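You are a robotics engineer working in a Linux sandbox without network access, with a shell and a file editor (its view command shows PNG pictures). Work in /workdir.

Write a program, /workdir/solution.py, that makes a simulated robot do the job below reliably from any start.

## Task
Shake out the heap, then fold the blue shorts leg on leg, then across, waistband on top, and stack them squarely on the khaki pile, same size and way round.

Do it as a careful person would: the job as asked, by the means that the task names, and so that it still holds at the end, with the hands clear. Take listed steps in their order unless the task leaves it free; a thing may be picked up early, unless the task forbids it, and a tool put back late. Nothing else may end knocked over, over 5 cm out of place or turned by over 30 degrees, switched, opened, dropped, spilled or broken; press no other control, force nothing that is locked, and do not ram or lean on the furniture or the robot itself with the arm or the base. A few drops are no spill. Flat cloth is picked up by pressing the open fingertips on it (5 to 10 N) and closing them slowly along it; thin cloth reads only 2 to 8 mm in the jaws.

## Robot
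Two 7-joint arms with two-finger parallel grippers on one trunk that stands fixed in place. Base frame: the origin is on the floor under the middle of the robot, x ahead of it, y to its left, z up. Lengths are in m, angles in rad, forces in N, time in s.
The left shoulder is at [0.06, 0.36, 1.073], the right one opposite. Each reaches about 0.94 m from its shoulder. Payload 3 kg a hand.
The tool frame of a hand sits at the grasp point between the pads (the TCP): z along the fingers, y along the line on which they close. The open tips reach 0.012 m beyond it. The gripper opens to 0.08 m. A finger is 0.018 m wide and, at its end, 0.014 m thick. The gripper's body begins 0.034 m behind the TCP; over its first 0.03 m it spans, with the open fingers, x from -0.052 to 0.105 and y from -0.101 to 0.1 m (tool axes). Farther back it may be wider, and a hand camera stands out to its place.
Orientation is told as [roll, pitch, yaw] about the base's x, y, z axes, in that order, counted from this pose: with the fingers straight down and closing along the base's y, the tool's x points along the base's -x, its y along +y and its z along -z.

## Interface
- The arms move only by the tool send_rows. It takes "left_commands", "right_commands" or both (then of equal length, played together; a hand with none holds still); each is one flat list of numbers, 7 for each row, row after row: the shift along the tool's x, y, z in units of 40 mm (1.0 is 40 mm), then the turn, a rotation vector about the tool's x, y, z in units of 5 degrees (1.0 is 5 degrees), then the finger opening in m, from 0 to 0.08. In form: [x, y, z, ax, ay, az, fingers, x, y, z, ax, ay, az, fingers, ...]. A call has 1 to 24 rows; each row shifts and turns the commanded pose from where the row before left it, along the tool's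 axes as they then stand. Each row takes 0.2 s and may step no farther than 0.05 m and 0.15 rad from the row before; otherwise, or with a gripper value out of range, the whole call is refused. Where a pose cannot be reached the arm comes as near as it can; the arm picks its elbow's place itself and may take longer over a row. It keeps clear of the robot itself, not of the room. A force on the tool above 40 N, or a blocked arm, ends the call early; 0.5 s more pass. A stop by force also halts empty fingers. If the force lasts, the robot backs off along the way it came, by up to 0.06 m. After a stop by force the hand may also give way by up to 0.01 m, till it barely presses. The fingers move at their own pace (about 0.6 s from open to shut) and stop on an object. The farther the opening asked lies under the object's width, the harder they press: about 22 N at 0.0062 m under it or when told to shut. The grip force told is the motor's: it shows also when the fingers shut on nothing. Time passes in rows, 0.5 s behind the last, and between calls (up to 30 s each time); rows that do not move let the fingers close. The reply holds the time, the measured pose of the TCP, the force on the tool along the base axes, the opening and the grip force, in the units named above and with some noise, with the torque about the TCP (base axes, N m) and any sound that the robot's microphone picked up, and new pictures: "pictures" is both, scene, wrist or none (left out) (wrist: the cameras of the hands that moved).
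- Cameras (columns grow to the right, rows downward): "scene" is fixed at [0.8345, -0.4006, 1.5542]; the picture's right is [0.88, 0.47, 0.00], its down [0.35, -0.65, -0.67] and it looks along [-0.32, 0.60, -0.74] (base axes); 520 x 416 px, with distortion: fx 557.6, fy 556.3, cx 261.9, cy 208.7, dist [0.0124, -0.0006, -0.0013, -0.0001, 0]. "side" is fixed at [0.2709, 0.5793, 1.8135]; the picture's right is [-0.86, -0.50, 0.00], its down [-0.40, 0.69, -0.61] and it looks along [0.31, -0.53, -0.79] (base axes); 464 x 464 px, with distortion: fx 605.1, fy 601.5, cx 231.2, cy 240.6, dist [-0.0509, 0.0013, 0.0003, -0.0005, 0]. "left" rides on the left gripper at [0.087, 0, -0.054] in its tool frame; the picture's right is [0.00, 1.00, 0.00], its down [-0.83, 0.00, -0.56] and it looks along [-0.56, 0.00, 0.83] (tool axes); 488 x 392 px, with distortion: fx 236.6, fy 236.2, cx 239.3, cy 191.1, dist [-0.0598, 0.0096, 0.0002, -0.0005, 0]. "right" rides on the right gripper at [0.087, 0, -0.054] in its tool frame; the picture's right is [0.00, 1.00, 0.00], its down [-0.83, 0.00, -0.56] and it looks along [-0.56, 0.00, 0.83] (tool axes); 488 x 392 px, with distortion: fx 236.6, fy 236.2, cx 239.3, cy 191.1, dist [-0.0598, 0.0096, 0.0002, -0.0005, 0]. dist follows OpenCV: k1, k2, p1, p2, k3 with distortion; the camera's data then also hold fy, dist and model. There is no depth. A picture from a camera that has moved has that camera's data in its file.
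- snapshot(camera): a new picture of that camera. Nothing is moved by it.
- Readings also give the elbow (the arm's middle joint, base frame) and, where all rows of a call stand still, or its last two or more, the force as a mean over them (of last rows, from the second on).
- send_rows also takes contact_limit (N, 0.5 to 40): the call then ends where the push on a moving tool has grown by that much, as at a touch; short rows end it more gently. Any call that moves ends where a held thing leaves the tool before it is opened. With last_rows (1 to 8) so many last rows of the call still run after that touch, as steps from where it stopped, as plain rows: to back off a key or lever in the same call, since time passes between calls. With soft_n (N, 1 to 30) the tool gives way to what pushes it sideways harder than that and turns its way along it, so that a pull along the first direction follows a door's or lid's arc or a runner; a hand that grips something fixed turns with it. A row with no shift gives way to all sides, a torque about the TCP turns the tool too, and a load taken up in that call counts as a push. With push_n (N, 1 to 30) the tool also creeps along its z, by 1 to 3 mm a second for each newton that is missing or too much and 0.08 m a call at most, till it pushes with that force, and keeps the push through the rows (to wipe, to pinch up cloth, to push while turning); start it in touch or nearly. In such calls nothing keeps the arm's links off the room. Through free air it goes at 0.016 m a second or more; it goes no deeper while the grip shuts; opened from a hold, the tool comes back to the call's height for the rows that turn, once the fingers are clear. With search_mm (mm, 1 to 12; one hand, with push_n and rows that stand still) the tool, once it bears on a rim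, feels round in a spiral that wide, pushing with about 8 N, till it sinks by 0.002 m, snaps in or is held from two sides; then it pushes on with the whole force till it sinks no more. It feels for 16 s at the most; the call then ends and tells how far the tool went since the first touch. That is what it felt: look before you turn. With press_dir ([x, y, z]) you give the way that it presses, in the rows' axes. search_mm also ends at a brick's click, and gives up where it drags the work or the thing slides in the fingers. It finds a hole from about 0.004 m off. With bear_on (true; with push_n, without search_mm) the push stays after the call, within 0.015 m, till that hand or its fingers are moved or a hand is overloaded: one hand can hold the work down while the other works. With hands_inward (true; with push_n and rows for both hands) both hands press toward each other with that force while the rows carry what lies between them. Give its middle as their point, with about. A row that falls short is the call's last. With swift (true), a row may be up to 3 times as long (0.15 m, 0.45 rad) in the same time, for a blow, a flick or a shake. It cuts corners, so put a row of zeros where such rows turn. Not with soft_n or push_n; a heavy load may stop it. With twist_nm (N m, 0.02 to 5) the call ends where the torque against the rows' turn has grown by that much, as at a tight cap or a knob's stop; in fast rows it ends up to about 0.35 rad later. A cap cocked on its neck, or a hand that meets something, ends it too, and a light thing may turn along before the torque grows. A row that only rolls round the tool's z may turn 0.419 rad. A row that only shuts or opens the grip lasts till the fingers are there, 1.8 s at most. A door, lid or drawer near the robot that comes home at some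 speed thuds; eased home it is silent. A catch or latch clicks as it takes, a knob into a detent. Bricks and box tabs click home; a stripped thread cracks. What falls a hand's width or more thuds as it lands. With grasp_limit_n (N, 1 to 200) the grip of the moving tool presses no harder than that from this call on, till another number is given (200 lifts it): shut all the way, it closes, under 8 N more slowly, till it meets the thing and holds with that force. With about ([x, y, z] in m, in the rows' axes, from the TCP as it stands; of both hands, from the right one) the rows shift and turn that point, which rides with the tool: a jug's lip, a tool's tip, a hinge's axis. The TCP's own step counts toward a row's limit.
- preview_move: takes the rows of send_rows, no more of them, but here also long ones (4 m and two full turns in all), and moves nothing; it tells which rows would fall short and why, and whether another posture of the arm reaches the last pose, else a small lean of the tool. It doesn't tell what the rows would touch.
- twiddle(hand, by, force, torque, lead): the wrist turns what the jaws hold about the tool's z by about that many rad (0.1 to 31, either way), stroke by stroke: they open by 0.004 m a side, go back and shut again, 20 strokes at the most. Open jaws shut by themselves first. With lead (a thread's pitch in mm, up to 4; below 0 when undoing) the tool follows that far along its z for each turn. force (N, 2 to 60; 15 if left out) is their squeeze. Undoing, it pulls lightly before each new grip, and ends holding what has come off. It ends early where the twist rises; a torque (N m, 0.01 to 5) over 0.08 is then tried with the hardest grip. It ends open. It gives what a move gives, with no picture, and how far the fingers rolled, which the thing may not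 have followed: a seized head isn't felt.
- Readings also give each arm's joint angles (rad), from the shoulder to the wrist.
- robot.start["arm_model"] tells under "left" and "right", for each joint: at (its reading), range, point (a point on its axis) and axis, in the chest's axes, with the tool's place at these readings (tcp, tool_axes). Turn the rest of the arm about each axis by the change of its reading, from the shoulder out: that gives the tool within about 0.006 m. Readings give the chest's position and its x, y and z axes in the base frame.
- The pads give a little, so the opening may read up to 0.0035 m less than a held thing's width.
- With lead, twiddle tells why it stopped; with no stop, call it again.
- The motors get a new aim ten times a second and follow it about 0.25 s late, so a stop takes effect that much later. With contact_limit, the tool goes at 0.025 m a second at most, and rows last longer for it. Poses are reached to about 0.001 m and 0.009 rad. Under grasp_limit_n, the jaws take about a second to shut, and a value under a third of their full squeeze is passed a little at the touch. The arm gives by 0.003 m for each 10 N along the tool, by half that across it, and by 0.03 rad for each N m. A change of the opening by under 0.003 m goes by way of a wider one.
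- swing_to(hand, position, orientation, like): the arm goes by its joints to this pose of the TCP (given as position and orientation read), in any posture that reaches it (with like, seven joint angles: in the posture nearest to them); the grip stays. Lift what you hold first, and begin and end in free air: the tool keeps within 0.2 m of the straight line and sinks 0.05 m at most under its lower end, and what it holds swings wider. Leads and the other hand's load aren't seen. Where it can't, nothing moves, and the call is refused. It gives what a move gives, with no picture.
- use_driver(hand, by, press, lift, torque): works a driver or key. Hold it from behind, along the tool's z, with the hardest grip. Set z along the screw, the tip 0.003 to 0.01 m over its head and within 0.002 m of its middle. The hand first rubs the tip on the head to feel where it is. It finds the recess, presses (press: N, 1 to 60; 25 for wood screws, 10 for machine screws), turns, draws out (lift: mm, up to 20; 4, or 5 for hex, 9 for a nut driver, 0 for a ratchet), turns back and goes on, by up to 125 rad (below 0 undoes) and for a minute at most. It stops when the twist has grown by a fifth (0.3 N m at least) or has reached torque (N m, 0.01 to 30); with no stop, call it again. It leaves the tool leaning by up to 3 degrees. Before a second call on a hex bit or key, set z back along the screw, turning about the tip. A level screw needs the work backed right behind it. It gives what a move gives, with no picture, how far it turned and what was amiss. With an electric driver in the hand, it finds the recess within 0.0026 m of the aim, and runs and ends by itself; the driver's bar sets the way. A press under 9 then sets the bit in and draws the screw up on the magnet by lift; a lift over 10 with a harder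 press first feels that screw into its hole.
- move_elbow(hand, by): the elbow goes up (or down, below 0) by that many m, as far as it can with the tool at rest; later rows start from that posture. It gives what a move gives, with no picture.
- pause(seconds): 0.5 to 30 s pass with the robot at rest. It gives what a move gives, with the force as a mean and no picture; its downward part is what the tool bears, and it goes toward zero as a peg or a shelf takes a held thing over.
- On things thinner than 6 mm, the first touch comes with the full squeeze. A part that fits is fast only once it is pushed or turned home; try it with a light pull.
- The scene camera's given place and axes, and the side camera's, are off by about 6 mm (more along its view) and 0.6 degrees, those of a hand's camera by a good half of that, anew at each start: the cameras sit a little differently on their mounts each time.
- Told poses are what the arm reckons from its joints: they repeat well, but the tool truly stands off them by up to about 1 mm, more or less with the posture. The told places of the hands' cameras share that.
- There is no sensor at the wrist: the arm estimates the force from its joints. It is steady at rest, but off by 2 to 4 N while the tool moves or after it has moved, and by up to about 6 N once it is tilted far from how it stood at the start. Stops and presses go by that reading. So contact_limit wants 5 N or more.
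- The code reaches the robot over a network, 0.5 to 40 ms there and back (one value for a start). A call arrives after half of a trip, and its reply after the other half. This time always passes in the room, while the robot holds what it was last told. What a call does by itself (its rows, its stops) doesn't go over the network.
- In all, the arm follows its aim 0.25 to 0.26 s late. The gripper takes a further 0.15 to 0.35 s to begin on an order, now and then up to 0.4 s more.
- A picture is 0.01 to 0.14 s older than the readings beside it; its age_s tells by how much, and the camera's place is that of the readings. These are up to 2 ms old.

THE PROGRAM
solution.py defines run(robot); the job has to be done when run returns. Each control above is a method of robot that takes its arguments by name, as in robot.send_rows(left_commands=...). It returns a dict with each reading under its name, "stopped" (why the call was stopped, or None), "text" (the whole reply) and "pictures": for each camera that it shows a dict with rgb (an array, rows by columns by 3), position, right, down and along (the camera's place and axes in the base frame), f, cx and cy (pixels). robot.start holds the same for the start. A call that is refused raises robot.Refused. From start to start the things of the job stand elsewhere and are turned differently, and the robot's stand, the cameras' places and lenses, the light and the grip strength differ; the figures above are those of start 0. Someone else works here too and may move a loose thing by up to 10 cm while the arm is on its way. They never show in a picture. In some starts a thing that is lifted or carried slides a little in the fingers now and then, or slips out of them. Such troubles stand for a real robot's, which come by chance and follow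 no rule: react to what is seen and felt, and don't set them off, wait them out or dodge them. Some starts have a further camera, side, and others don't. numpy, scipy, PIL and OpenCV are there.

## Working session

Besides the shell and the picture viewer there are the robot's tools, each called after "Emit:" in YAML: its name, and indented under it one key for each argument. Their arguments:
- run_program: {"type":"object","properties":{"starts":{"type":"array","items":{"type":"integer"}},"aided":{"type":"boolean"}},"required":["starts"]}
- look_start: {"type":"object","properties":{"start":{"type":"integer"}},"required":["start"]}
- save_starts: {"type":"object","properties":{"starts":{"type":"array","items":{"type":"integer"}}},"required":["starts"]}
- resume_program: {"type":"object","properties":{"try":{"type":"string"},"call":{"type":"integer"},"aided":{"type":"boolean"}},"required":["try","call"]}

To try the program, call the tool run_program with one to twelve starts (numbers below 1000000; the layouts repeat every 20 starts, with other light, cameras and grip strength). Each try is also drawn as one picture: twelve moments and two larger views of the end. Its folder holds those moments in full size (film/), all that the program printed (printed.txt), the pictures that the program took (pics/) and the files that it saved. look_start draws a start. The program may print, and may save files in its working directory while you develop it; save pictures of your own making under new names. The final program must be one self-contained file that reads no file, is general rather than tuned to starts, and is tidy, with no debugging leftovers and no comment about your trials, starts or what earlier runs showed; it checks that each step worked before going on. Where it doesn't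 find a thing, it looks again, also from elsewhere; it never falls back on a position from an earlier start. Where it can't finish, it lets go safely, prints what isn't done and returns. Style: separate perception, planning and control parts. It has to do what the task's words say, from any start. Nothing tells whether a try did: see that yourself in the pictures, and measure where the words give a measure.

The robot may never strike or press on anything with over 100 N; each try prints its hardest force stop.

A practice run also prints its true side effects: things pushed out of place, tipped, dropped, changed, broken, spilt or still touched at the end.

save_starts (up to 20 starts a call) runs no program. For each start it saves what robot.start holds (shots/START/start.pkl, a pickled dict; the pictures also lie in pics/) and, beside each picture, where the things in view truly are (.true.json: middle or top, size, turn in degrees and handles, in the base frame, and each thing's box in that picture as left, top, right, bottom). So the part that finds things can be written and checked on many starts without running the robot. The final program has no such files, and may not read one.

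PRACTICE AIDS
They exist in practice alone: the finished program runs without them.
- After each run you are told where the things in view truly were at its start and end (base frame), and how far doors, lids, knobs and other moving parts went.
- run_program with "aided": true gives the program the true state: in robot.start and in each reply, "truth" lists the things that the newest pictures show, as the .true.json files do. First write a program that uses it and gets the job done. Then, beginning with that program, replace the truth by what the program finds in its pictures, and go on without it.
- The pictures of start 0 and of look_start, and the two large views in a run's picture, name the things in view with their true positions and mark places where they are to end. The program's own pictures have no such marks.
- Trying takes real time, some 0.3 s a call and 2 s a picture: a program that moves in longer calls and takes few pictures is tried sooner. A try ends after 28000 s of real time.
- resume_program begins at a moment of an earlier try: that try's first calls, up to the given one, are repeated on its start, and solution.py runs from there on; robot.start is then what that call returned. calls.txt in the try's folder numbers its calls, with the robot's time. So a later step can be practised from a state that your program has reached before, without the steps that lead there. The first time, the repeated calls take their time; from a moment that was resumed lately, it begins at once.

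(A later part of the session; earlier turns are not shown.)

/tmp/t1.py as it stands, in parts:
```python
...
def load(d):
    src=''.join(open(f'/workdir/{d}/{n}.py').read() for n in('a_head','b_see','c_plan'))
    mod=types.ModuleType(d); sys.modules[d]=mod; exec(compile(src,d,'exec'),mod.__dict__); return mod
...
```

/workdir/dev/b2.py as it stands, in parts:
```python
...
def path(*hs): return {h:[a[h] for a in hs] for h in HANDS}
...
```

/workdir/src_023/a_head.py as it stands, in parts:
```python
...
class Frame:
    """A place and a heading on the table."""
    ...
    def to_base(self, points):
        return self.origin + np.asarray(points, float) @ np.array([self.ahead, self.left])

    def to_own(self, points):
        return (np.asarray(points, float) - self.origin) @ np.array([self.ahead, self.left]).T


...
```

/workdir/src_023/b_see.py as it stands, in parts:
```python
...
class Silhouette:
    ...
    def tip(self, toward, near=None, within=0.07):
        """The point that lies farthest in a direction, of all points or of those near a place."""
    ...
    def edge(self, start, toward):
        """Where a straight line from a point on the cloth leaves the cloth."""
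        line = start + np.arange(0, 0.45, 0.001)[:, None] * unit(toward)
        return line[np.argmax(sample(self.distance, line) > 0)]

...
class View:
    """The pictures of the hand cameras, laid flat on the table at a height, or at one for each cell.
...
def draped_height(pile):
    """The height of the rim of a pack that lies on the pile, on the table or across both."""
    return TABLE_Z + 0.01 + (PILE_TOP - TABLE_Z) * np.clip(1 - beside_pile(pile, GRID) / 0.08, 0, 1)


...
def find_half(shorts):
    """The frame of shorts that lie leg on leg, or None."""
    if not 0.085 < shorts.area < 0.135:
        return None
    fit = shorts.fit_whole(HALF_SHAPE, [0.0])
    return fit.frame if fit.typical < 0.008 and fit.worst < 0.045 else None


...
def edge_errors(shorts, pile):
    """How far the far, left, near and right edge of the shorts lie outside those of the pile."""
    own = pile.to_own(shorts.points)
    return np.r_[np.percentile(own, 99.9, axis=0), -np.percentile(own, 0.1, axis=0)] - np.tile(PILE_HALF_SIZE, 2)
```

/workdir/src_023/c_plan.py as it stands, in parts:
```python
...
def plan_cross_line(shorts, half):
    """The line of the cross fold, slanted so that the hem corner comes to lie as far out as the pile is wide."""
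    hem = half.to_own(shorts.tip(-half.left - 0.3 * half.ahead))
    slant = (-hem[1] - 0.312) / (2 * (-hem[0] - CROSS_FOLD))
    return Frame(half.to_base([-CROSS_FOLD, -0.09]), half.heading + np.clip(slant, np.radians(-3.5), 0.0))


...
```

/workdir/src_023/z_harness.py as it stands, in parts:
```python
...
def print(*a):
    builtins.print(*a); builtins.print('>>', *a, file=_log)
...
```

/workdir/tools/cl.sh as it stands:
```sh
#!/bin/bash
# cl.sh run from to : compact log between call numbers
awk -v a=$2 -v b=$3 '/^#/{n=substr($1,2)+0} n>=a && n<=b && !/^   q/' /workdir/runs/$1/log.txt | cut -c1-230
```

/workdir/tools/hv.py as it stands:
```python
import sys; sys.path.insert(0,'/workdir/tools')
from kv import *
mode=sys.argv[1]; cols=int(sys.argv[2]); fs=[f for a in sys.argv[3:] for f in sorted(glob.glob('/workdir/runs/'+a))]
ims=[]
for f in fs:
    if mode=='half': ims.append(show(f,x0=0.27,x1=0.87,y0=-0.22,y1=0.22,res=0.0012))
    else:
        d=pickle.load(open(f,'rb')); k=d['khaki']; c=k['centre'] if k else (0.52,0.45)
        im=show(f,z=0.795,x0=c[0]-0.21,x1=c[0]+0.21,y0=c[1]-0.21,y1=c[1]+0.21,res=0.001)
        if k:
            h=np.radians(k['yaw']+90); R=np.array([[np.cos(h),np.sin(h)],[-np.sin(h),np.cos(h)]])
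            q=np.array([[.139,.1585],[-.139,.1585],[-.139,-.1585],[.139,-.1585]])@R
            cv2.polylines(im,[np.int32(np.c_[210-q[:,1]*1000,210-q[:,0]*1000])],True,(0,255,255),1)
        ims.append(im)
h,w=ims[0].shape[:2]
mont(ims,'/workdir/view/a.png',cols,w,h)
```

View /workdir/view/a.png

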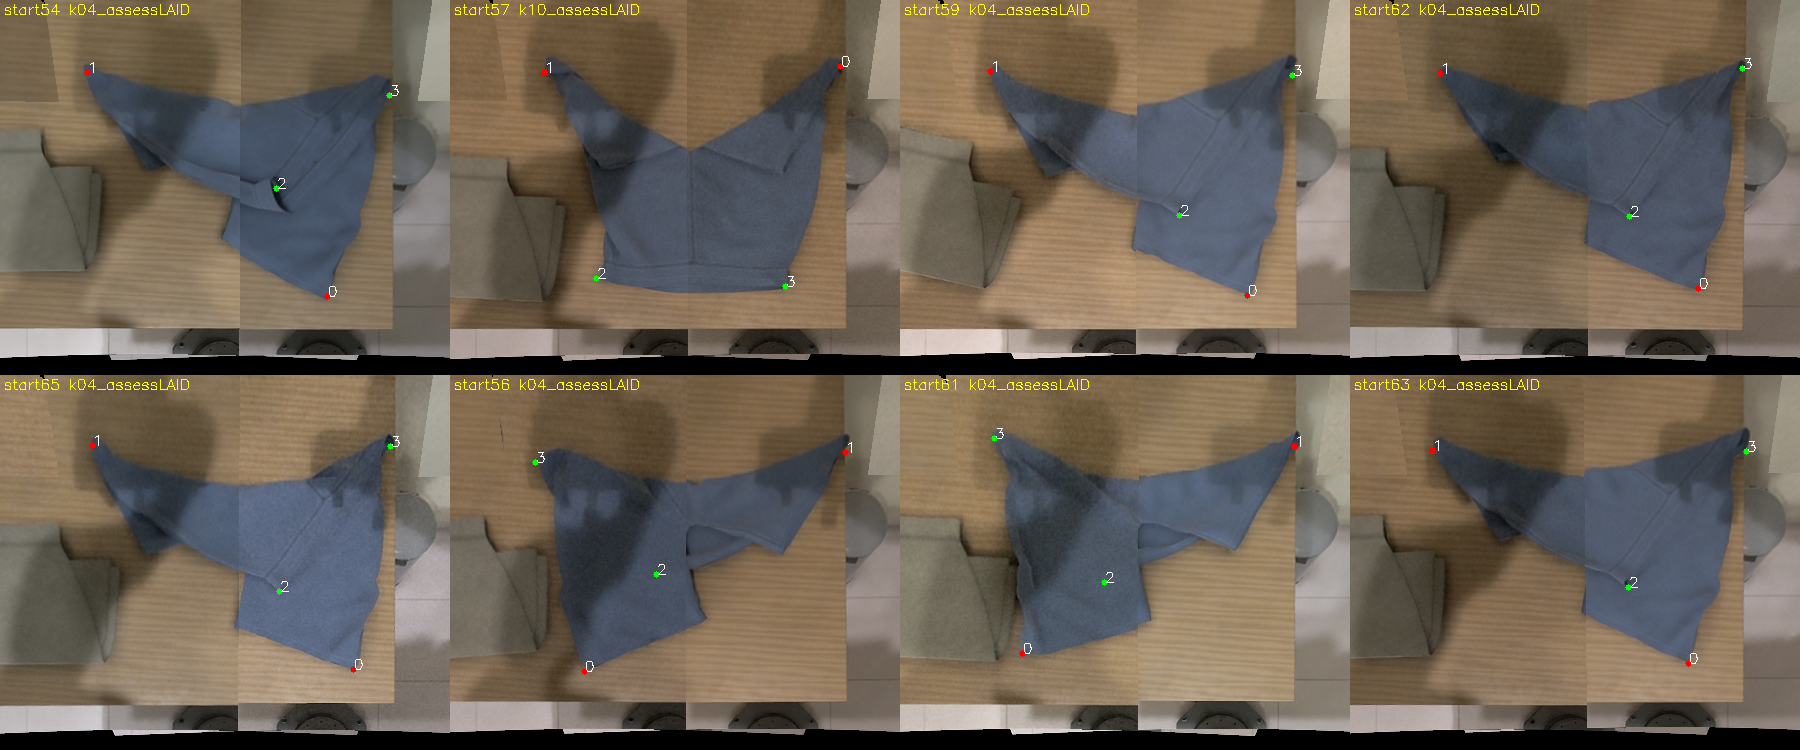

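```bash
cd /workdir; for s in 54 59 63; do awk '/^#/{n=substr($1,2)+0} n>=29 && n<=32' runs/023_start$s/log.txt | cut -c1-240; done; cat tools/cls.py; python tools/cls.py '023_*/k*LAID*'
```

```text
#29 send 12r real 12 t 78.0 L[0.7952, 0.4403, 0.7632] g0.06 F[0.9, 1.5, 0.5] R[0.3804, -0.0093, 0.7684] g0.06 F[0.7, -2.1, 2.6]
   q [0.059, 1.04, -0.23, 1.279, 0.265, 0.855, -2.688] [0.286, 0.499, 0.442, 2.405, -0.653, 0.346, 0.902]
   T [[0.361, -0.035, 0.751], [0.805, 0.456, 0.77], [0.574, 0.077, 0.804], [0.759, -0.148, 0.762]] neck [0.601, -0.033, 0.759] open 0.58 top 0.804
#30 send 8r real 60 t 85.8 L[0.796, 0.4405, 0.7617] g0.0036 F[-2.5, 0.7, 3.8] R[0.3811, -0.0088, 0.7653] g0.0038 F[1.6, -1.8, 3.6]
   q [0.052, 1.045, -0.225, 1.272, 0.26, 0.857, -2.688] [0.3, 0.506, 0.428, 2.4, -0.661, 0.339, 0.913]
    | stopped in row 8 (left hand): the force on the tool passed its limit at 40 N (the readings are from after the stop); the commanded pose is now the measured one
   T [[0.36, -0.028, 0.751], [0.811, 0.458, 0.759], [0.573, 0.077, 0.804], [0.754, -0.15, 0.762]] neck [0.596, -0.033, 0.759] open 0.55 top 0.804
#31 send 2r real 10 t 86.7 L[0.7959, 0.4404, 0.7617] g0.0036 F[-1.5, 1.0, 1.8] R[0.3811, -0.0087, 0.7654] g0.0038 F[1.2, -1.2, 2.9]
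   q [0.052, 1.044, -0.225, 1.276, 0.26, 0.855, -2.688] [0.298, 0.506, 0.428, 2.4, -0.66, 0.34, 0.913]
   T [[0.36, -0.028, 0.751], [0.811, 0.457, 0.759], [0.573, 0.078, 0.804], [0.754, -0.15, 0.762]] neck [0.596, -0.033, 0.759] open 0.55 top 0.804
#32 send 2r real 11 t 87.6 L[0.7952, 0.44, 0.8799] g0.0036 F[-1.1, -0.8, -1.5] R[0.3826, -0.0089, 0.8842] g0.0038 F[3.4, -0.4, -0.4]
   q [0.061, 0.827, -0.234, 1.337, 0.204, 1.005, -2.663] [0.044, 0.166, 0.763, 2.475, -0.223, 0.557, 0.593]
   T [[0.36, -0.02, 0.858], [0.81, 0.457, 0.876], [0.585, 0.091, 0.76], [0.71, -0.114, 0.764]] neck [0.552, 0.006, 0.759] open 0.45 top 0.903
#29 send 12r real 13 t 76.1 L[0.7904, 0.4263, 0.766] g0.0598 F[-0.4, -0.8, -1.9] R[0.3885, -0.0536, 0.7667] g0.0598 F[-0.5, 0.5, -0.4]
   q [0.11, 1.018, -0.267, 1.323, 0.297, 0.843, -2.738] [0.339, 0.435, 0.314, 2.499, -0.538, 0.265, 0.728]
   T [[0.363, -0.062, 0.765], [0.807, 0.45, 0.762], [0.519, 0.072, 0.778], [0.798, -0.153, 0.775]] neck [0.649, -0.05, 0.759] open 0.57 top 0.787
#30 send 8r real 14 t 77.8 L[0.7911, 0.4258, 0.7622] g0.0403 F[-0.4, -0.6, -2.4] R[0.389, -0.0517, 0.7653] g0.0392 F[0.3, 0.7, 1.0]
   q [0.103, 1.025, -0.258, 1.319, 0.3, 0.836, -2.744] [0.337, 0.443, 0.316, 2.494, -0.538, 0.26, 0.723]
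    | stopped in row 4 (left hand): the force on the tool passed its limit at 40 N (the readings are from after the stop); the commanded pose is now the measured one
   T [[0.368, -0.052, 0.771], [0.807, 0.45, 0.763], [0.519, 0.072, 0.778], [0.798, -0.153, 0.775]] neck [0.649, -0.05, 0.759] open 0.57 top 0.787
#31 send 2r real 27 t 80.3 L[0.7913, 0.4253, 0.7623] g0.0038 F[-2.3, -0.2, 0.0] R[0.389, -0.0516, 0.7655] g0.0035 F[-1.2, 1.2, 1.4]
   q [0.103, 1.026, -0.258, 1.318, 0.298, 0.838, -2.744] [0.337, 0.442, 0.318, 2.492, -0.534, 0.264, 0.721]
   T [[0.374, -0.047, 0.772], [0.814, 0.438, 0.759], [0.518, 0.072, 0.778], [0.798, -0.154, 0.775]] neck [0.646, -0.051, 0.759] open 0.55 top 0.787
#32 send 2r real 11 t 81.3 L[0.7905, 0.4251, 0.8806] g0.0038 F[-1.0, -1.6, -5.1] R[0.3898, -0.0518, 0.8842] g0.0035 F[0.8, 2.1, -2.2]
   q [0.113, 0.808, -0.272, 1.379, 0.236, 0.99, -2.714] [0.103, 0.073, 0.637, 2.562, -0.086, 0.525, 0.391]
   T [[0.375, -0.047, 0.891], [0.814, 0.438, 0.877], [0.496, 0.112, 0.818], [0.736, -0.141, 0.776]] neck [0.595, -0.022, 0.759] open 0.45 top 0.901
#29 send 11r real 14 t 71.3 L[0.7972, 0.4403, 0.7673] g0.06 F[-0.1, 0.0, 1.5] R[0.4065, -0.0305, 0.7665] g0.0595 F[-1.3, -2.7, -3.2]
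   q [0.101, 1.047, -0.291, 1.271, 0.328, 0.873, -2.627] [0.218, 0.51, 0.443, 2.389, -0.649, 0.36, 0.803]
   T [[0.377, -0.046, 0.764], [0.8, 0.465, 0.764], [0.525, 0.075, 0.778], [0.798, -0.161, 0.78]] neck [0.658, -0.05, 0.757] open 0.58 top 0.785
#30 send 8r real 77 t 79.0 L[0.7977, 0.4401, 0.7624] g0.0043 F[-1.8, -1.1, 4.7] R[0.407, -0.0293, 0.7651] g0.0032 F[-1.9, -1.4, 6.1]
   q [0.096, 1.059, -0.286, 1.262, 0.325, 0.866, -2.625] [0.22, 0.517, 0.436, 2.389, -0.653, 0.346, 0.801]
   T [[0.381, -0.046, 0.769], [0.812, 0.454, 0.761], [0.523, 0.075, 0.778], [0.792, -0.162, 0.781]] neck [0.654, -0.051, 0.758] open 0.55 top 0.786
#31 send 2r real 10 t 79.9 L[0.7971, 0.4395, 0.8775] g0.0043 F[-1.3, -2.0, -1.9] R[0.4078, -0.0295, 0.8793] g0.0032 F[0.3, -0.4, -4.7]
   q [0.11, 0.846, -0.302, 1.328, 0.26, 1.007, -2.597] [-0.024, 0.194, 0.757, 2.461, -0.244, 0.562, 0.508]
   T [[0.382, -0.046, 0.884], [0.811, 0.454, 0.876], [0.499, 0.122, 0.819], [0.733, -0.138, 0.781]] neck [0.602, -0.015, 0.757] open 0.47 top 0.901
#32 send 7r real 25 t 81.8 L[0.4211, 0.3992, 1.2692] g0.0043 F[0.7, -1.8, -2.3] R[0.4198, -0.126, 1.267] g0.003 F[-1.0, -0.4, -3.4]
   q [0.293, -0.618, -0.271, 2.122, -0.159, 1.62, -1.508] [0.072, -0.426, 0.391, 1.963, 0.154, 1.583, -1.14]
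   T [[0.423, -0.156, 1.272], [0.42, 0.419, 1.268], [0.479, 0.045, 0.978], [0.452, -0.054, 0.822]] neck [0.461, 0.079, 0.834] open 0.2 top 1.291
import sys,glob,pickle,numpy as np
sys.path.insert(0,'/workdir')
import types; s=types.ModuleType('sol'); sys.modules['sol']=s
exec(''.join(open(f'/workdir/src/{n}.py').read() for n in('a_head','b_see','c_plan','d_ctl','e_job')),s.__dict__)
if __name__=='__main__':
  for f in [f for a in sys.argv[1:] for f in sorted(glob.glob('/workdir/runs/'+a))]:
    d=pickle.load(open(f,'rb')); sh=s.View(list(d['pics'].values())).shorts
    if not sh.area: continue
    T=np.array(d['truth']['own_corners'])[:,:2] if d['truth'] else None
    def who(ps):
        if ps is None: return None
        return [f"{np.linalg.norm(T-p,axis=1).argmin()}:{np.linalg.norm(T-p,axis=1).min()*100:.0f}" if T is not None else p.round(2).tolist() for p in ps]
    fl=sh.fit_whole(s.FLAT_SHAPE,[0.0]) if sh.area>0.16 else None; hf=sh.fit_whole(s.HALF_SHAPE,[0.0]) if 0.085<sh.area<0.135 else None
    print(f[14:-4],f'A{sh.area:.3f}','far',who(s.find_waistband(sh,0)),'near',who(s.find_waistband(sh,np.pi)),'diag',who(s.find_diagonal(sh)),'tip',who([sh.tip(-s.X_AXIS)]),
      *(f'{n} {x.typical*1000:.1f}/{x.worst*1000:.0f} {x.frame.origin.round(3)} {np.degrees(x.frame.heading):.0f}' for n,x in (('flat',fl),('half',hf)) if x and x.typical<0.02))
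023_start54/k04_assessLAID A0.136 far None near None diag ['1:1', '0:1'] tip ['0:1']
023_start54/k05_assessLAID A0.163 far None near ['2:1', '3:1'] diag ['1:5', '3:13'] tip ['3:13']
023_start54/k07_assessLAID A0.143 far None near ['2:2', '3:3'] diag None tip ['2:9']
023_start55/k06_assessLAID A0.141 far None near None diag ['0:1', '1:3'] tip ['0:1']
023_start55/k07_assessLAID A0.171 far None near ['3:1', '2:0'] diag ['0:2', '2:18'] tip ['2:18']
023_start56/k04_assessLAID A0.137 far None near None diag ['0:1', '1:3'] tip ['0:1']
023_start56/k05_assessLAID A0.170 far None near ['3:1', '2:0'] diag ['2:19', '1:2'] tip ['2:19']
023_start57/k09_assessLAID A0.136 far None near None diag ['1:1', '0:1'] tip ['0:1']
023_start57/k10_assessLAID A0.153 far None near ['2:1', '3:0'] diag ['1:2', '3:17'] tip ['3:17']
023_start58/k07_assessLAID A0.140 far None near None diag ['0:1', '1:2'] tip ['0:1']
023_start58/k08_assessLAID A0.171 far None near ['3:1', '2:1'] diag ['3:14', '1:2'] tip ['3:14']
023_start59/k04_assessLAID A0.139 far None near None diag ['1:1', '0:1'] tip ['0:1']
023_start59/k05_assessLAID A0.154 far None near ['2:6', '3:0'] diag ['2:8', '0:3'] tip ['2:8']
023_start60/k04_assessLAID A0.164 far None near ['2:1', '3:1'] diag ['2:8', '0:1'] tip ['2:8']
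023_start61/k04_assessLAID A0.132 far None near None diag ['0:0', '1:2'] tip ['0:0']
023_start61/k05_assessLAID A0.177 far None near ['3:1', '2:1'] diag ['3:12', '1:2'] tip ['3:12']
023_start62/k04_assessLAID A0.135 far None near None diag ['1:1', '0:1'] tip ['0:1']
023_start62/k05_assessLAID A0.156 far None near ['2:1', '3:0'] diag ['1:3', '3:7'] tip ['3:7']
023_start63/k04_assessLAID A0.137 far None near None diag ['1:2', '0:1'] tip ['0:1']
023_start63/k05_assessLAID A0.167 far None near ['2:2', '3:0'] diag ['2:15', '0:2'] tip ['2:15']
023_start64/k04_assessLAID A0.170 far None near ['2:1', '3:0'] diag ['1:1', '2:17'] tip ['2:17']
023_start65/k04_assessLAID A0.135 far None near None diag ['1:1', '0:1'] tip ['0:1']
023_start65/k05_assessLAID A0.164 far None near ['2:1', '3:0'] diag ['2:15', '0:1'] tip ['2:15']
```

```bash
cd /workdir; cat > /tmp/pz.py <<'EOF'
import re,glob,numpy as np
rows=[]
for f in sorted(glob.glob('/workdir/runs/02[23]_*/log.txt')+glob.glob('/workdir/runs/018_*/log.txt')):
    L=open(f).read().split('\n'); prev=None; step=''
    for i,l in enumerate(L):
        if l.startswith('STEP'): step=l.split()[1]
        m=re.match(r'#(\d+) send (\d+)r.* t ([\d.]+) L(\[.*?\]) g([\d.]+) F(\[.*?\]) R(\[.*?\]) g([\d.]+) F(\[.*?\])',l)
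        if not m: continue
        cur=dict(n=int(m[1]),r=int(m[2]),t=float(m[3]),L=(eval(m[4]),float(m[5]),eval(m[6])),R=(eval(m[7]),float(m[8]),eval(m[9])))
        if prev and cur['r']==8:
            for h,sy,nm in (('L',.36,'left'),('R',-.36,'right')):
                p,g,F=cur[h]
                if p[2]<0.7638 and prev[h][1]>0.03 and g<prev[h][1]-0.003:
                    stop=any('passed its limit' in x and nm in x for x in L[i+1:i+4])
                    rows.append((round(np.hypot(p[0]-.06,p[1]-sy),2),f[14:25],step,h,p,prev[h][0][2],F[2],round(cur['t']-prev['t'],1),'STOP' if stop else ''))
        prev=cur
for r in sorted(rows): print(*r)
EOF
python /tmp/pz.py
```

```text
0.27 022_start52 spread_by_hems L [0.3304, 0.3494, 0.7625] 0.7675 -2.2 5.1 STOP
0.5 018_start37 shake_out L [0.493, 0.1078, 0.7636] 0.7667 4.9 8.4 
0.54 018_start38 shake_out R [0.4095, 0.0468, 0.7622] 0.7666 2.6 2.1 STOP
0.61 022_start51 shake_out R [0.472, 0.0875, 0.7627] 0.7677 6.3 8.0 
0.66 023_start55 move_aside L [0.6989, 0.5349, 0.7624] 0.7623 1.3 1.3 STOP
0.67 022_start46 move_aside L [0.7102, 0.539, 0.7629] 0.7643 2.6 13.2 STOP
0.69 022_start47 shake_out R [0.5102, 0.1676, 0.7637] 0.766 5.8 8.7 
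0.69 022_start51 shake_out R [0.4064, 0.2325, 0.7627] 0.7688 0.5 2.1 STOP
0.72 018_start33 spread_by_hems L [0.7774, 0.4532, 0.7626] 0.7669 7.0 4.8 
0.72 018_start34 spread_by_hems L [0.7796, 0.4456, 0.7627] 0.766 0.5 2.4 STOP
0.72 018_start35 spread_by_hems L [0.7785, 0.4482, 0.7622] 0.7669 6.4 4.0 
0.73 018_start34 spread_by_hems L [0.7818, 0.4459, 0.7624] 0.7688 1.2 2.8 STOP
0.73 018_start34 spread_by_hems L [0.7863, 0.4429, 0.7624] 0.7691 6.4 7.7 
0.73 022_start49 spread_by_hems L [0.782, 0.4429, 0.7618] 0.7661 1.7 8.7 STOP
0.73 023_start59 spread_by_hems L [0.7911, 0.4258, 0.7622] 0.766 -2.4 1.7 STOP
0.74 022_start44 spread_by_hems L [0.7951, 0.4528, 0.7637] 0.7658 6.2 13.4 
0.74 023_start54 spread_by_hems L [0.796, 0.4405, 0.7617] 0.7632 3.8 7.8 STOP
0.74 023_start57 spread_by_hems L [0.8009, 0.4311, 0.7621] 0.7659 2.3 6.9 STOP
0.74 023_start62 spread_by_hems L [0.7925, 0.4266, 0.7624] 0.7668 1.0 7.6 STOP
0.74 023_start63 spread_by_hems L [0.7977, 0.4401, 0.7624] 0.7673 4.7 7.7 
0.74 023_start65 spread_by_hems L [0.7952, 0.4273, 0.7623] 0.764 0.2 7.8 STOP
0.75 018_start36 spread_by_hems R [0.7683, -0.1253, 0.7615] 0.7689 1.0 2.6 STOP
0.75 018_start36 spread_by_hems R [0.7687, -0.1219, 0.7616] 0.767 0.7 2.4 STOP
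0.75 018_start36 spread_by_hems R [0.7725, -0.1249, 0.7617] 0.7698 4.6 13.1 
0.76 018_start41 spread_by_hems R [0.7831, -0.1253, 0.7624] 0.7649 5.3 7.0 
0.76 022_start53 spread_by_hems L [0.8185, 0.4513, 0.762] 0.7694 1.1 2.4 STOP
0.77 018_start41 spread_by_hems R [0.7936, -0.1218, 0.7623] 0.7669 0.4 4.6 STOP
0.77 023_start56 spread_by_hems R [0.8007, -0.1367, 0.7637] 0.7676 5.8 8.9 
0.77 023_start61 spread_by_hems R [0.7975, -0.1336, 0.7636] 0.7675 5.8 12.7 
0.78 018_start30 spread_by_hems R [0.7922, -0.085, 0.7628] 0.7654 5.5 4.4 
0.78 018_start41 spread_by_hems R [0.798, -0.1214, 0.7626] 0.7694 0.2 3.7 STOP
0.78 018_start41 spread_by_hems R [0.8016, -0.1208, 0.763] 0.7689 5.4 10.5 
0.78 022_start46 spread_by_hems R [0.804, -0.1176, 0.7627] 0.7639 5.9 17.6 
0.78 022_start50 spread_by_hems R [0.7912, -0.0807, 0.7636] 0.766 7.5 5.1 
0.79 018_start30 spread_by_hems R [0.8014, -0.0961, 0.7634] 0.7677 5.4 8.1 
0.79 022_start47 spread_by_hems R [0.7856, -0.053, 0.7632] 0.7672 7.0 2.5 
0.79 022_start47 spread_by_hems R [0.7861, -0.0558, 0.7629] 0.7673 6.3 3.3 
0.79 022_start47 spread_by_hems R [0.7862, -0.0529, 0.7636] 0.765 5.3 3.1 
0.79 022_start47 spread_by_hems R [0.7865, -0.054, 0.7629] 0.7668 6.1 7.3 
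0.79 022_start47 spread_by_hems R [0.7872, -0.0526, 0.7632] 0.7659 6.5 7.3 
0.79 022_start47 spread_by_hems R [0.7889, -0.0506, 0.7637] 0.7655 5.6 3.3 
0.79 022_start47 spread_by_hems R [0.789, -0.0527, 0.7637] 0.7659 7.4 2.7 
0.79 022_start47 spread_by_hems R [0.789, -0.0514, 0.7631] 0.7665 3.9 4.1 
```

```bash
cd /workdir; cat > tools/pk.py <<'EOF'
import sys; sys.path.insert(0,'/workdir/tools')
from cls import *
for f in [f for a in sys.argv[1:] for f in sorted(glob.glob('/workdir/runs/'+a))]:
    d=pickle.load(open(f,'rb')); k=d['khaki']; t=d['truth']
    if not k: continue
    P=s.Frame(np.array(k['centre'][:2]),np.radians(k['yaw']+90))
    pts=P.to_own(np.array(t['corners']+t['own_corners']+[t['neck']])[:,:2])
    e=np.r_[pts.max(0),-pts.min(0)]-np.tile([.139,.1585],2)
    sh=s.View(list(d['pics'].values()),s.draped_height(P)).shorts; v=s.edge_errors(sh,P)
    I=lambda a: ' '.join(f'{x*1000:4.0f}' for x in a)
    print(f[18:-4].ljust(24),'true',I(e),'|',I(e[:2]+e[2:]),' seen',I(v),'|',I(v[:2]+v[2:]),' top',t['top_z'],' corners',(P.to_own(np.array(t['corners'])[:,:2])*1000).round().astype(int).tolist())
EOF
python tools/pk.py '023_*/k*checkstack*'; echo; python tools/pk.py '023_*/k*returnpile*'; python - <<'EOF'
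import pickle,cv2,numpy as np
ims=[list(pickle.load(open(f'/workdir/runs/023_start57/k0{i}_shakeout.pkl','rb'))['pics'].values())[0]['rgb'] for i in (2,3,4)]
cv2.imwrite('/workdir/view/a.png',np.hstack(ims)[...,::-1])
EOF
tools/cl.sh 023_start57 5 16
```

```text
start54/k11_checkstack   true   -9   -8   -8   -9 |  -18  -17  seen   -9  -10   -1  -10 |  -10  -20  top 0.825  corners [[-131, -121], [61, -149], [129, 150], [-121, 141]]
start55/k12_checkstack   true   12  -14  -12  -21 |    0  -35  seen   27  -12   -9  -13 |   18  -26  top 0.821  corners [[-127, -121], [72, -137], [151, 145], [-116, 145]]
start56/k09_checkstack   true  -12  -14   -2   -6 |  -14  -20  seen  -11  -26    0    3 |  -11  -23  top 0.818  corners [[-135, -140], [63, -153], [127, 144], [-137, 127]]
start57/k14_checkstack   true   -5   -7   -8  -11 |  -13  -18  seen   -3  -12    3   -7 |   -0  -19  top 0.819  corners [[-121, -135], [77, -121], [124, 151], [-131, 140]]
start58/k12_checkstack   true   -8  -16   -5    2 |  -13  -14  seen   -1  -17   -1    3 |   -2  -14  top 0.817  corners [[-134, -131], [59, -161], [131, 142], [-133, 138]]
start59/k10_checkstack   true   -4  -21    0  -13 |   -4  -34  seen  -12  -19    6   -7 |   -6  -26  top 0.822  corners [[-127, -135], [75, -140], [130, 138], [-139, 131]]
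start60/k09_checkstack   true   -5  -10   -7  -17 |  -11  -26  seen   -2  -14    6   -6 |    4  -20  top 0.822  corners [[-132, -127], [54, -142], [122, 149], [-121, 140]]
start61/k10_checkstack   true   -5  -10   -4   -2 |   -9  -13  seen  -15   -8   13   -6 |   -2  -15  top 0.82  corners [[-135, -126], [59, -156], [127, 148], [-131, 148]]
start62/k09_checkstack   true   11  -17   -3   -1 |    7  -17  seen   11  -20    4    7 |   15  -12  top 0.818  corners [[-136, -146], [58, -158], [138, 142], [-127, 137]]
start63/k09_checkstack   true   -2   -9   -4    9 |   -7    0  seen   -4  -13    6   19 |    2    7  top 0.824  corners [[-124, -143], [57, -167], [120, 150], [-135, 134]]
start64/k08_checkstack   true    9  -16  -12  -11 |   -3  -27  seen   13  -15   -8   -5 |    5  -20  top 0.816  corners [[-127, -130], [55, -148], [147, 143], [-127, 130]]
start65/k09_checkstack   true    1  -19   -8   -4 |   -7  -23  seen  -11  -20    9   -1 |   -2  -21  top 0.817  corners [[-131, -140], [66, -154], [133, 140], [-131, 139]]

start54/k12_returnpile   true  -12   -0   -7  -17 |  -19  -17  seen  -13   -2    0  -18 |  -13  -20  top 0.825  corners [[-124, 147], [-132, -115], [61, -142], [126, 158]]
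#5 send 4r real 32 t 7.2 L[0.5752, 0.2103, 0.7847] g0.0599 F[-0.7, 1.4, 1.0] R[0.4198, -0.3403, 1.1] g0.0799 F[0.8, -0.6, 1.4]
   T [[0.506, 0.145, 0.752], [0.523, 0.014, 0.751], [0.637, 0.006, 0.756], [0.652, 0.162, 0.752]] neck [0.58, 0.049, 0.752] open 0.19 top 0.829
#6 send 1r real 30 t 8.9 L[0.5756, 0.2118, 0.7679] g0.0599 F[-0.2, -0.7, 1.1] R[0.4197, -0.3402, 1.1] g0.0799 F[0.0, -0.8, 1.5]
    | stopped in row 1 (left hand): the force on the tool changed by as much as was asked; the commanded pose now lies on the row's line, as far along as the tool got
   T [[0.506, 0.145, 0.752], [0.524, 0.013, 0.751], [0.637, 0.007, 0.755], [0.652, 0.163, 0.753]] neck [0.58, 0.049, 0.752] open 0.19 top 0.829
#7 send 8r real 70 t 12.4 L[0.5755, 0.211, 0.7678] g0.0116 F[0.3, 1.8, 8.2] R[0.4196, -0.3404, 1.1001] g0.0799 F[-0.3, -1.3, 0.7]
   T [[0.507, 0.144, 0.752], [0.524, 0.013, 0.751], [0.638, 0.007, 0.755], [0.641, 0.184, 0.759]] neck [0.581, 0.05, 0.752] open 0.18 top 0.827
STEP shake_out after call 7 t 12.4
#8 send 10r real 73 t 14.9 L[0.4605, -0.0228, 1.5178] g0.0103 F[1.9, -0.7, -4.7] R[0.4201, -0.3399, 1.1001] g0.0799 F[0.1, 0.4, 0.0]
   T [[0.458, -0.085, 1.467], [0.547, -0.179, 1.414], [0.555, -0.105, 1.39], [0.484, -0.002, 1.459]] neck [0.519, -0.117, 1.423] open 0.12 top 1.566
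#9 send 4r real 60 t 16.7 L[0.4605, -0.0228, 1.5171] g0.0103 F[2.1, 1.6, -4.0] R[0.4199, -0.3402, 1.1] g0.0799 F[0.4, -0.6, -0.7]
   T [[0.456, -0.069, 1.457], [0.48, -0.112, 1.362], [0.519, -0.062, 1.36], [0.467, 0.01, 1.466]] neck [0.499, -0.085, 1.395] open 0.09 top 1.559
#10 send 16r real 100 t 20.4 L[0.4986, 0.4489, 1.1088] g0.0097 F[-1.6, 2.1, -3.4] R[0.4193, -0.0953, 1.0515] g0.0799 F[-0.2, -1.6, 0.4]
   T [[0.47, 0.426, 1.023], [0.557, 0.393, 0.881], [0.552, 0.467, 0.905], [0.498, 0.509, 1.069]] neck [0.526, 0.436, 0.935] open 0.09 top 1.132
KEEP 2 shakeout after call 11
>> Setback: the hanging shorts are not in view.
STEP shake_out after call 11 t 20.4
#12 send 11r real 80 t 23.3 L[0.4603, -0.0233, 1.5172] g0.0097 F[1.0, 1.4, -2.0] R[0.4196, -0.3405, 1.1011] g0.0799 F[0.3, 0.0, 0.3]
   T [[0.46, -0.063, 1.449], [0.556, -0.106, 1.335], [0.546, -0.037, 1.348], [0.465, 0.02, 1.477]] neck [0.523, -0.063, 1.378] open 0.1 top 1.553
#13 send 4r real 53 t 25.2 L[0.46, -0.0229, 1.5176] g0.0097 F[0.4, 1.6, -1.8] R[0.4195, -0.3403, 1.1011] g0.0799 F[0.3, 0.5, 0.5]
   T [[0.457, -0.063, 1.447], [0.505, -0.097, 1.33], [0.521, -0.038, 1.337], [0.458, 0.021, 1.48]] neck [0.509, -0.064, 1.37] open 0.09 top 1.548
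#14 send 16r real 90 t 29.7 L[0.4998, 0.4484, 1.1086] g0.0092 F[-0.5, 1.3, -2.1] R[0.42, -0.0961, 1.051] g0.0799 F[0.4, -0.1, -1.0]
   T [[0.471, 0.433, 1.013], [0.582, 0.381, 0.862], [0.547, 0.463, 0.887], [0.507, 0.512, 1.071]] neck [0.519, 0.443, 0.92] open 0.1 top 1.13
KEEP 3 shakeout after call 15
>> Setback: the hanging shorts are not in view.
STEP shake_out after call 15 t 29.7
#16 send 11r real 63 t 33.2 L[0.4616, -0.0215, 1.5176] g0.0092 F[1.0, 0.3, -2.5] R[0.4202, -0.3396, 1.1013] g0.0799 F[0.4, -0.7, 0.1]
   T [[0.461, -0.053, 1.442], [0.55, -0.074, 1.31], [0.554, -0.02, 1.33], [0.462, 0.028, 1.488]] neck [0.52, -0.043, 1.36] open 0.1 top 1.545Traceback (most recent call last):
  File "/workdir/tools/pk.py", line 9, in <module>
    sh=s.View(list(d['pics'].values()),s.draped_height(P)).shorts; v=s.edge_errors(sh,P)
                                                                     ~~~~~~~~~~~~~^^^^^^
  File "<string>", line 354, in edge_errors
    return _quantile_unchecked(
        a, q, axis, out, overwrite_input, method, keepdims, weights)
    return _ureduce(a,
                    func=_quantile_ureduce_func,
    ...<5 lines>...
                    overwrite_input=overwrite_input,
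                    method=method)
    r = func(a, **kwargs)
    result = _quantile(arr,
                       quantiles=q,
    ...<2 lines>...
                       out=out,
                       weights=wgt)
    slices_having_nans = np.isnan(arr[-1, ...])
                                  ~~~^^^^^^^^^
IndexError: index -1 is out of bounds for axis 0 with size 0
```

View /workdir/view/a.png

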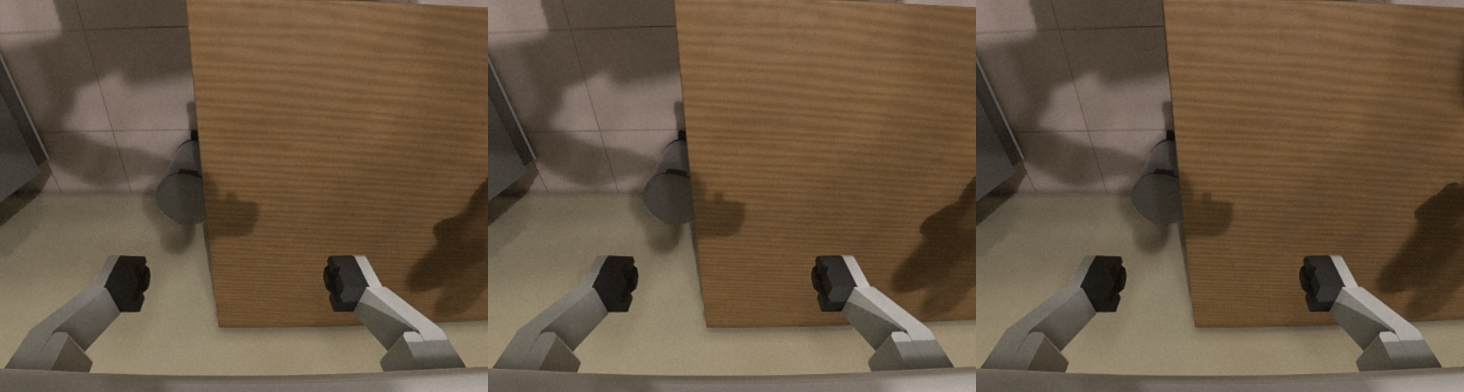

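```bash
cd /workdir; cat > /tmp/hw.py <<'EOF'
import sys; sys.path.insert(0,'/workdir/tools')
from cls import *
I=lambda a: ' '.join(f'{x*1000:4.0f}' for x in np.ravel(a))
for r in sorted(glob.glob('/workdir/runs/023_*'))+[f'/workdir/runs/022_start{i}' for i in (42,46,49,50,53)]:
    cs=sorted(glob.glob(r+'/k*checkstack*'))[0]; n=int(cs.split('/')[-1][1:3])
    d=pickle.load(open(glob.glob(r+f'/k{n-1:02d}*')[0],'rb')); sh=s.View(list(d['pics'].values())).shorts; H=s.find_half(sh); t=d['truth']
    own=H.to_own(np.array(t['own_corners']+[t['neck']])[:,:2]); line=s.plan_cross_line(sh,H)
    low=0 if t['own_corners'][0][2]<t['own_corners'][1][2] else 1
    hem=H.to_own(sh.tip(-H.left-0.3*H.ahead))
    le=[H.to_own(sh.edge(H.to_base([x,-0.1]),H.left))[1] for x in (-0.02,-0.15,-0.26)]; re=H.to_own(sh.edge(H.to_base([-0.26,-0.1]),-H.left))[1]
    far=[H.to_own(sh.edge(H.to_base([-0.1,y]),H.ahead))[0] for y in (-0.02,-0.09,-0.16)]
    e=pickle.load(open(cs,'rb')); k=e['khaki']; P=s.Frame(np.array(k['centre'][:2]),np.radians(k['yaw']+90)); T=e['truth']; pts=P.to_own(np.array(T['corners']+T['own_corners']+[T['neck']])[:,:2]); o=P.to_own(np.array(T['own_corners']+[T['neck']])[:,:2])
    print(r[-11:],'hem',I(hem),'true',I(own[low]),'neck',I(own[4]),'left',I(le),'right',I(re),'far',I(far),f'slant {np.degrees(line.heading-H.heading):4.1f}','| pack hem',I(o[low]),'neck',I(o[4]),'size',I(np.ptp(pts,axis=0)))
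EOF
python /tmp/hw.py; python tools/hv.py half 6 '023_start54/k10*' '023_start55/k11*' '023_start56/k08*' '023_start57/k13*' '023_start58/k11*' '023_start59/k09*' '023_start60/k08*' '023_start61/k09*' '023_start62/k08*' '023_start63/k08*' '023_start64/k07*' '023_start65/k08*'
```

```text
023_start54 hem -452 -299 true -450 -307 neck -103  -15 left   -4   -1  -13 right -268 far    6    3   -6 slant -1.9 | pack hem   61 -149 neck  130  145 size  260  300
023_start55 hem -451 -300 true -458 -295 neck    3    1 left   -2   -1   -8 right -267 far   13    6   14 slant -1.8 | pack hem   68 -134 neck  149  139 size  278  282
023_start56 hem -417 -313 true -458 -297 neck    4   -2 left    1   -3   -4 right -274 far   20   10   19 slant  0.0 | pack hem   63 -153 neck  126  138 size  264  297
023_start57 hem -453 -301 true -460 -288 neck   -9   -2 left   -1   -4   -9 right -270 far    0   -4   16 slant -1.7 | pack hem   77 -121 neck  125  148 size  265  299
023_start58 hem -457 -299 true -465 -305 neck    4   -9 left   -1   -2   -2 right -265 far   20    6    4 slant -1.9 | pack hem   59 -161 neck  131  136 size  265  303
023_start59 hem -416 -312 true -462 -290 neck    7   -9 left   -1    1   -1 right -269 far   22   16   12 slant -0.0 | pack hem   75 -140 neck  130  138 size  274  283
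023_start60 hem -447 -296 true -455 -280 neck  -14  -11 left   -7   -1   -8 right -269 far   -5  -12   -9 slant -2.5 | pack hem   55 -128 neck  118  145 size  267  291
023_start61 hem -452 -309 true -460 -310 neck   -0   -2 left   -1   -3   -8 right -267 far   18    6   15 slant -0.5 | pack hem   59 -156 neck  125  144 size  269  304
023_start62 hem -454 -303 true -456 -309 neck    4   -5 left    0   -3   -5 right -270 far    9   -1   13 slant -1.4 | pack hem   58 -158 neck  139  134 size  285  300
023_start63 hem -433 -292 true -466 -285 neck   -8  -10 left   -1    0   -1 right -265 far   10    6   19 slant -3.4 | pack hem   57 -167 neck  118  149 size  271  317
023_start64 hem -452 -300 true -455 -280 neck   -0   -9 left    3   -2   -8 right -265 far    5    4   18 slant -1.8 | pack hem   57 -137 neck  145  132 size  275  290
023_start65 hem -453 -299 true -459 -295 neck   -6   -2 left   -2   -2    1 right -263 far    2   -2    9 slant -2.0 | pack hem   66 -154 neck  133  140 size  271  294
022_start42 hem -445 -301 true -446 -302 neck  -10    2 left   -3   -1   -3 right -270 far    2   -0   14 slant -1.7 | pack hem   52 -144 neck  150  146 size  286  291
022_start46 hem -453 -298 true -457 -300 neck   -5   -6 left   -1    1   -6 right -263 far   11    3    8 slant -2.0 | pack hem   53 -152 neck  146  131 size  281  290
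022_start49 hem -457 -306 true -461 -307 neck    1   -5 left   -1   -2   -4 right -267 far    8    7   24 slant -0.8 | pack hem   62 -158 neck  137  149 size  272  307
022_start50 hem -451 -299 true -459 -307 neck   10   -4 left    0   -4   -3 right -262 far   15    7    4 slant -1.9 | pack hem   69 -153 neck  137  157 size  273  310
022_start53 hem -461 -299 true -470 -298 neck   -1  -12 left   -5    5   -0 right -269 far    9   -2    6 slant -1.8 | pack hem   84 -132 neck  139  151 size  272  285
```

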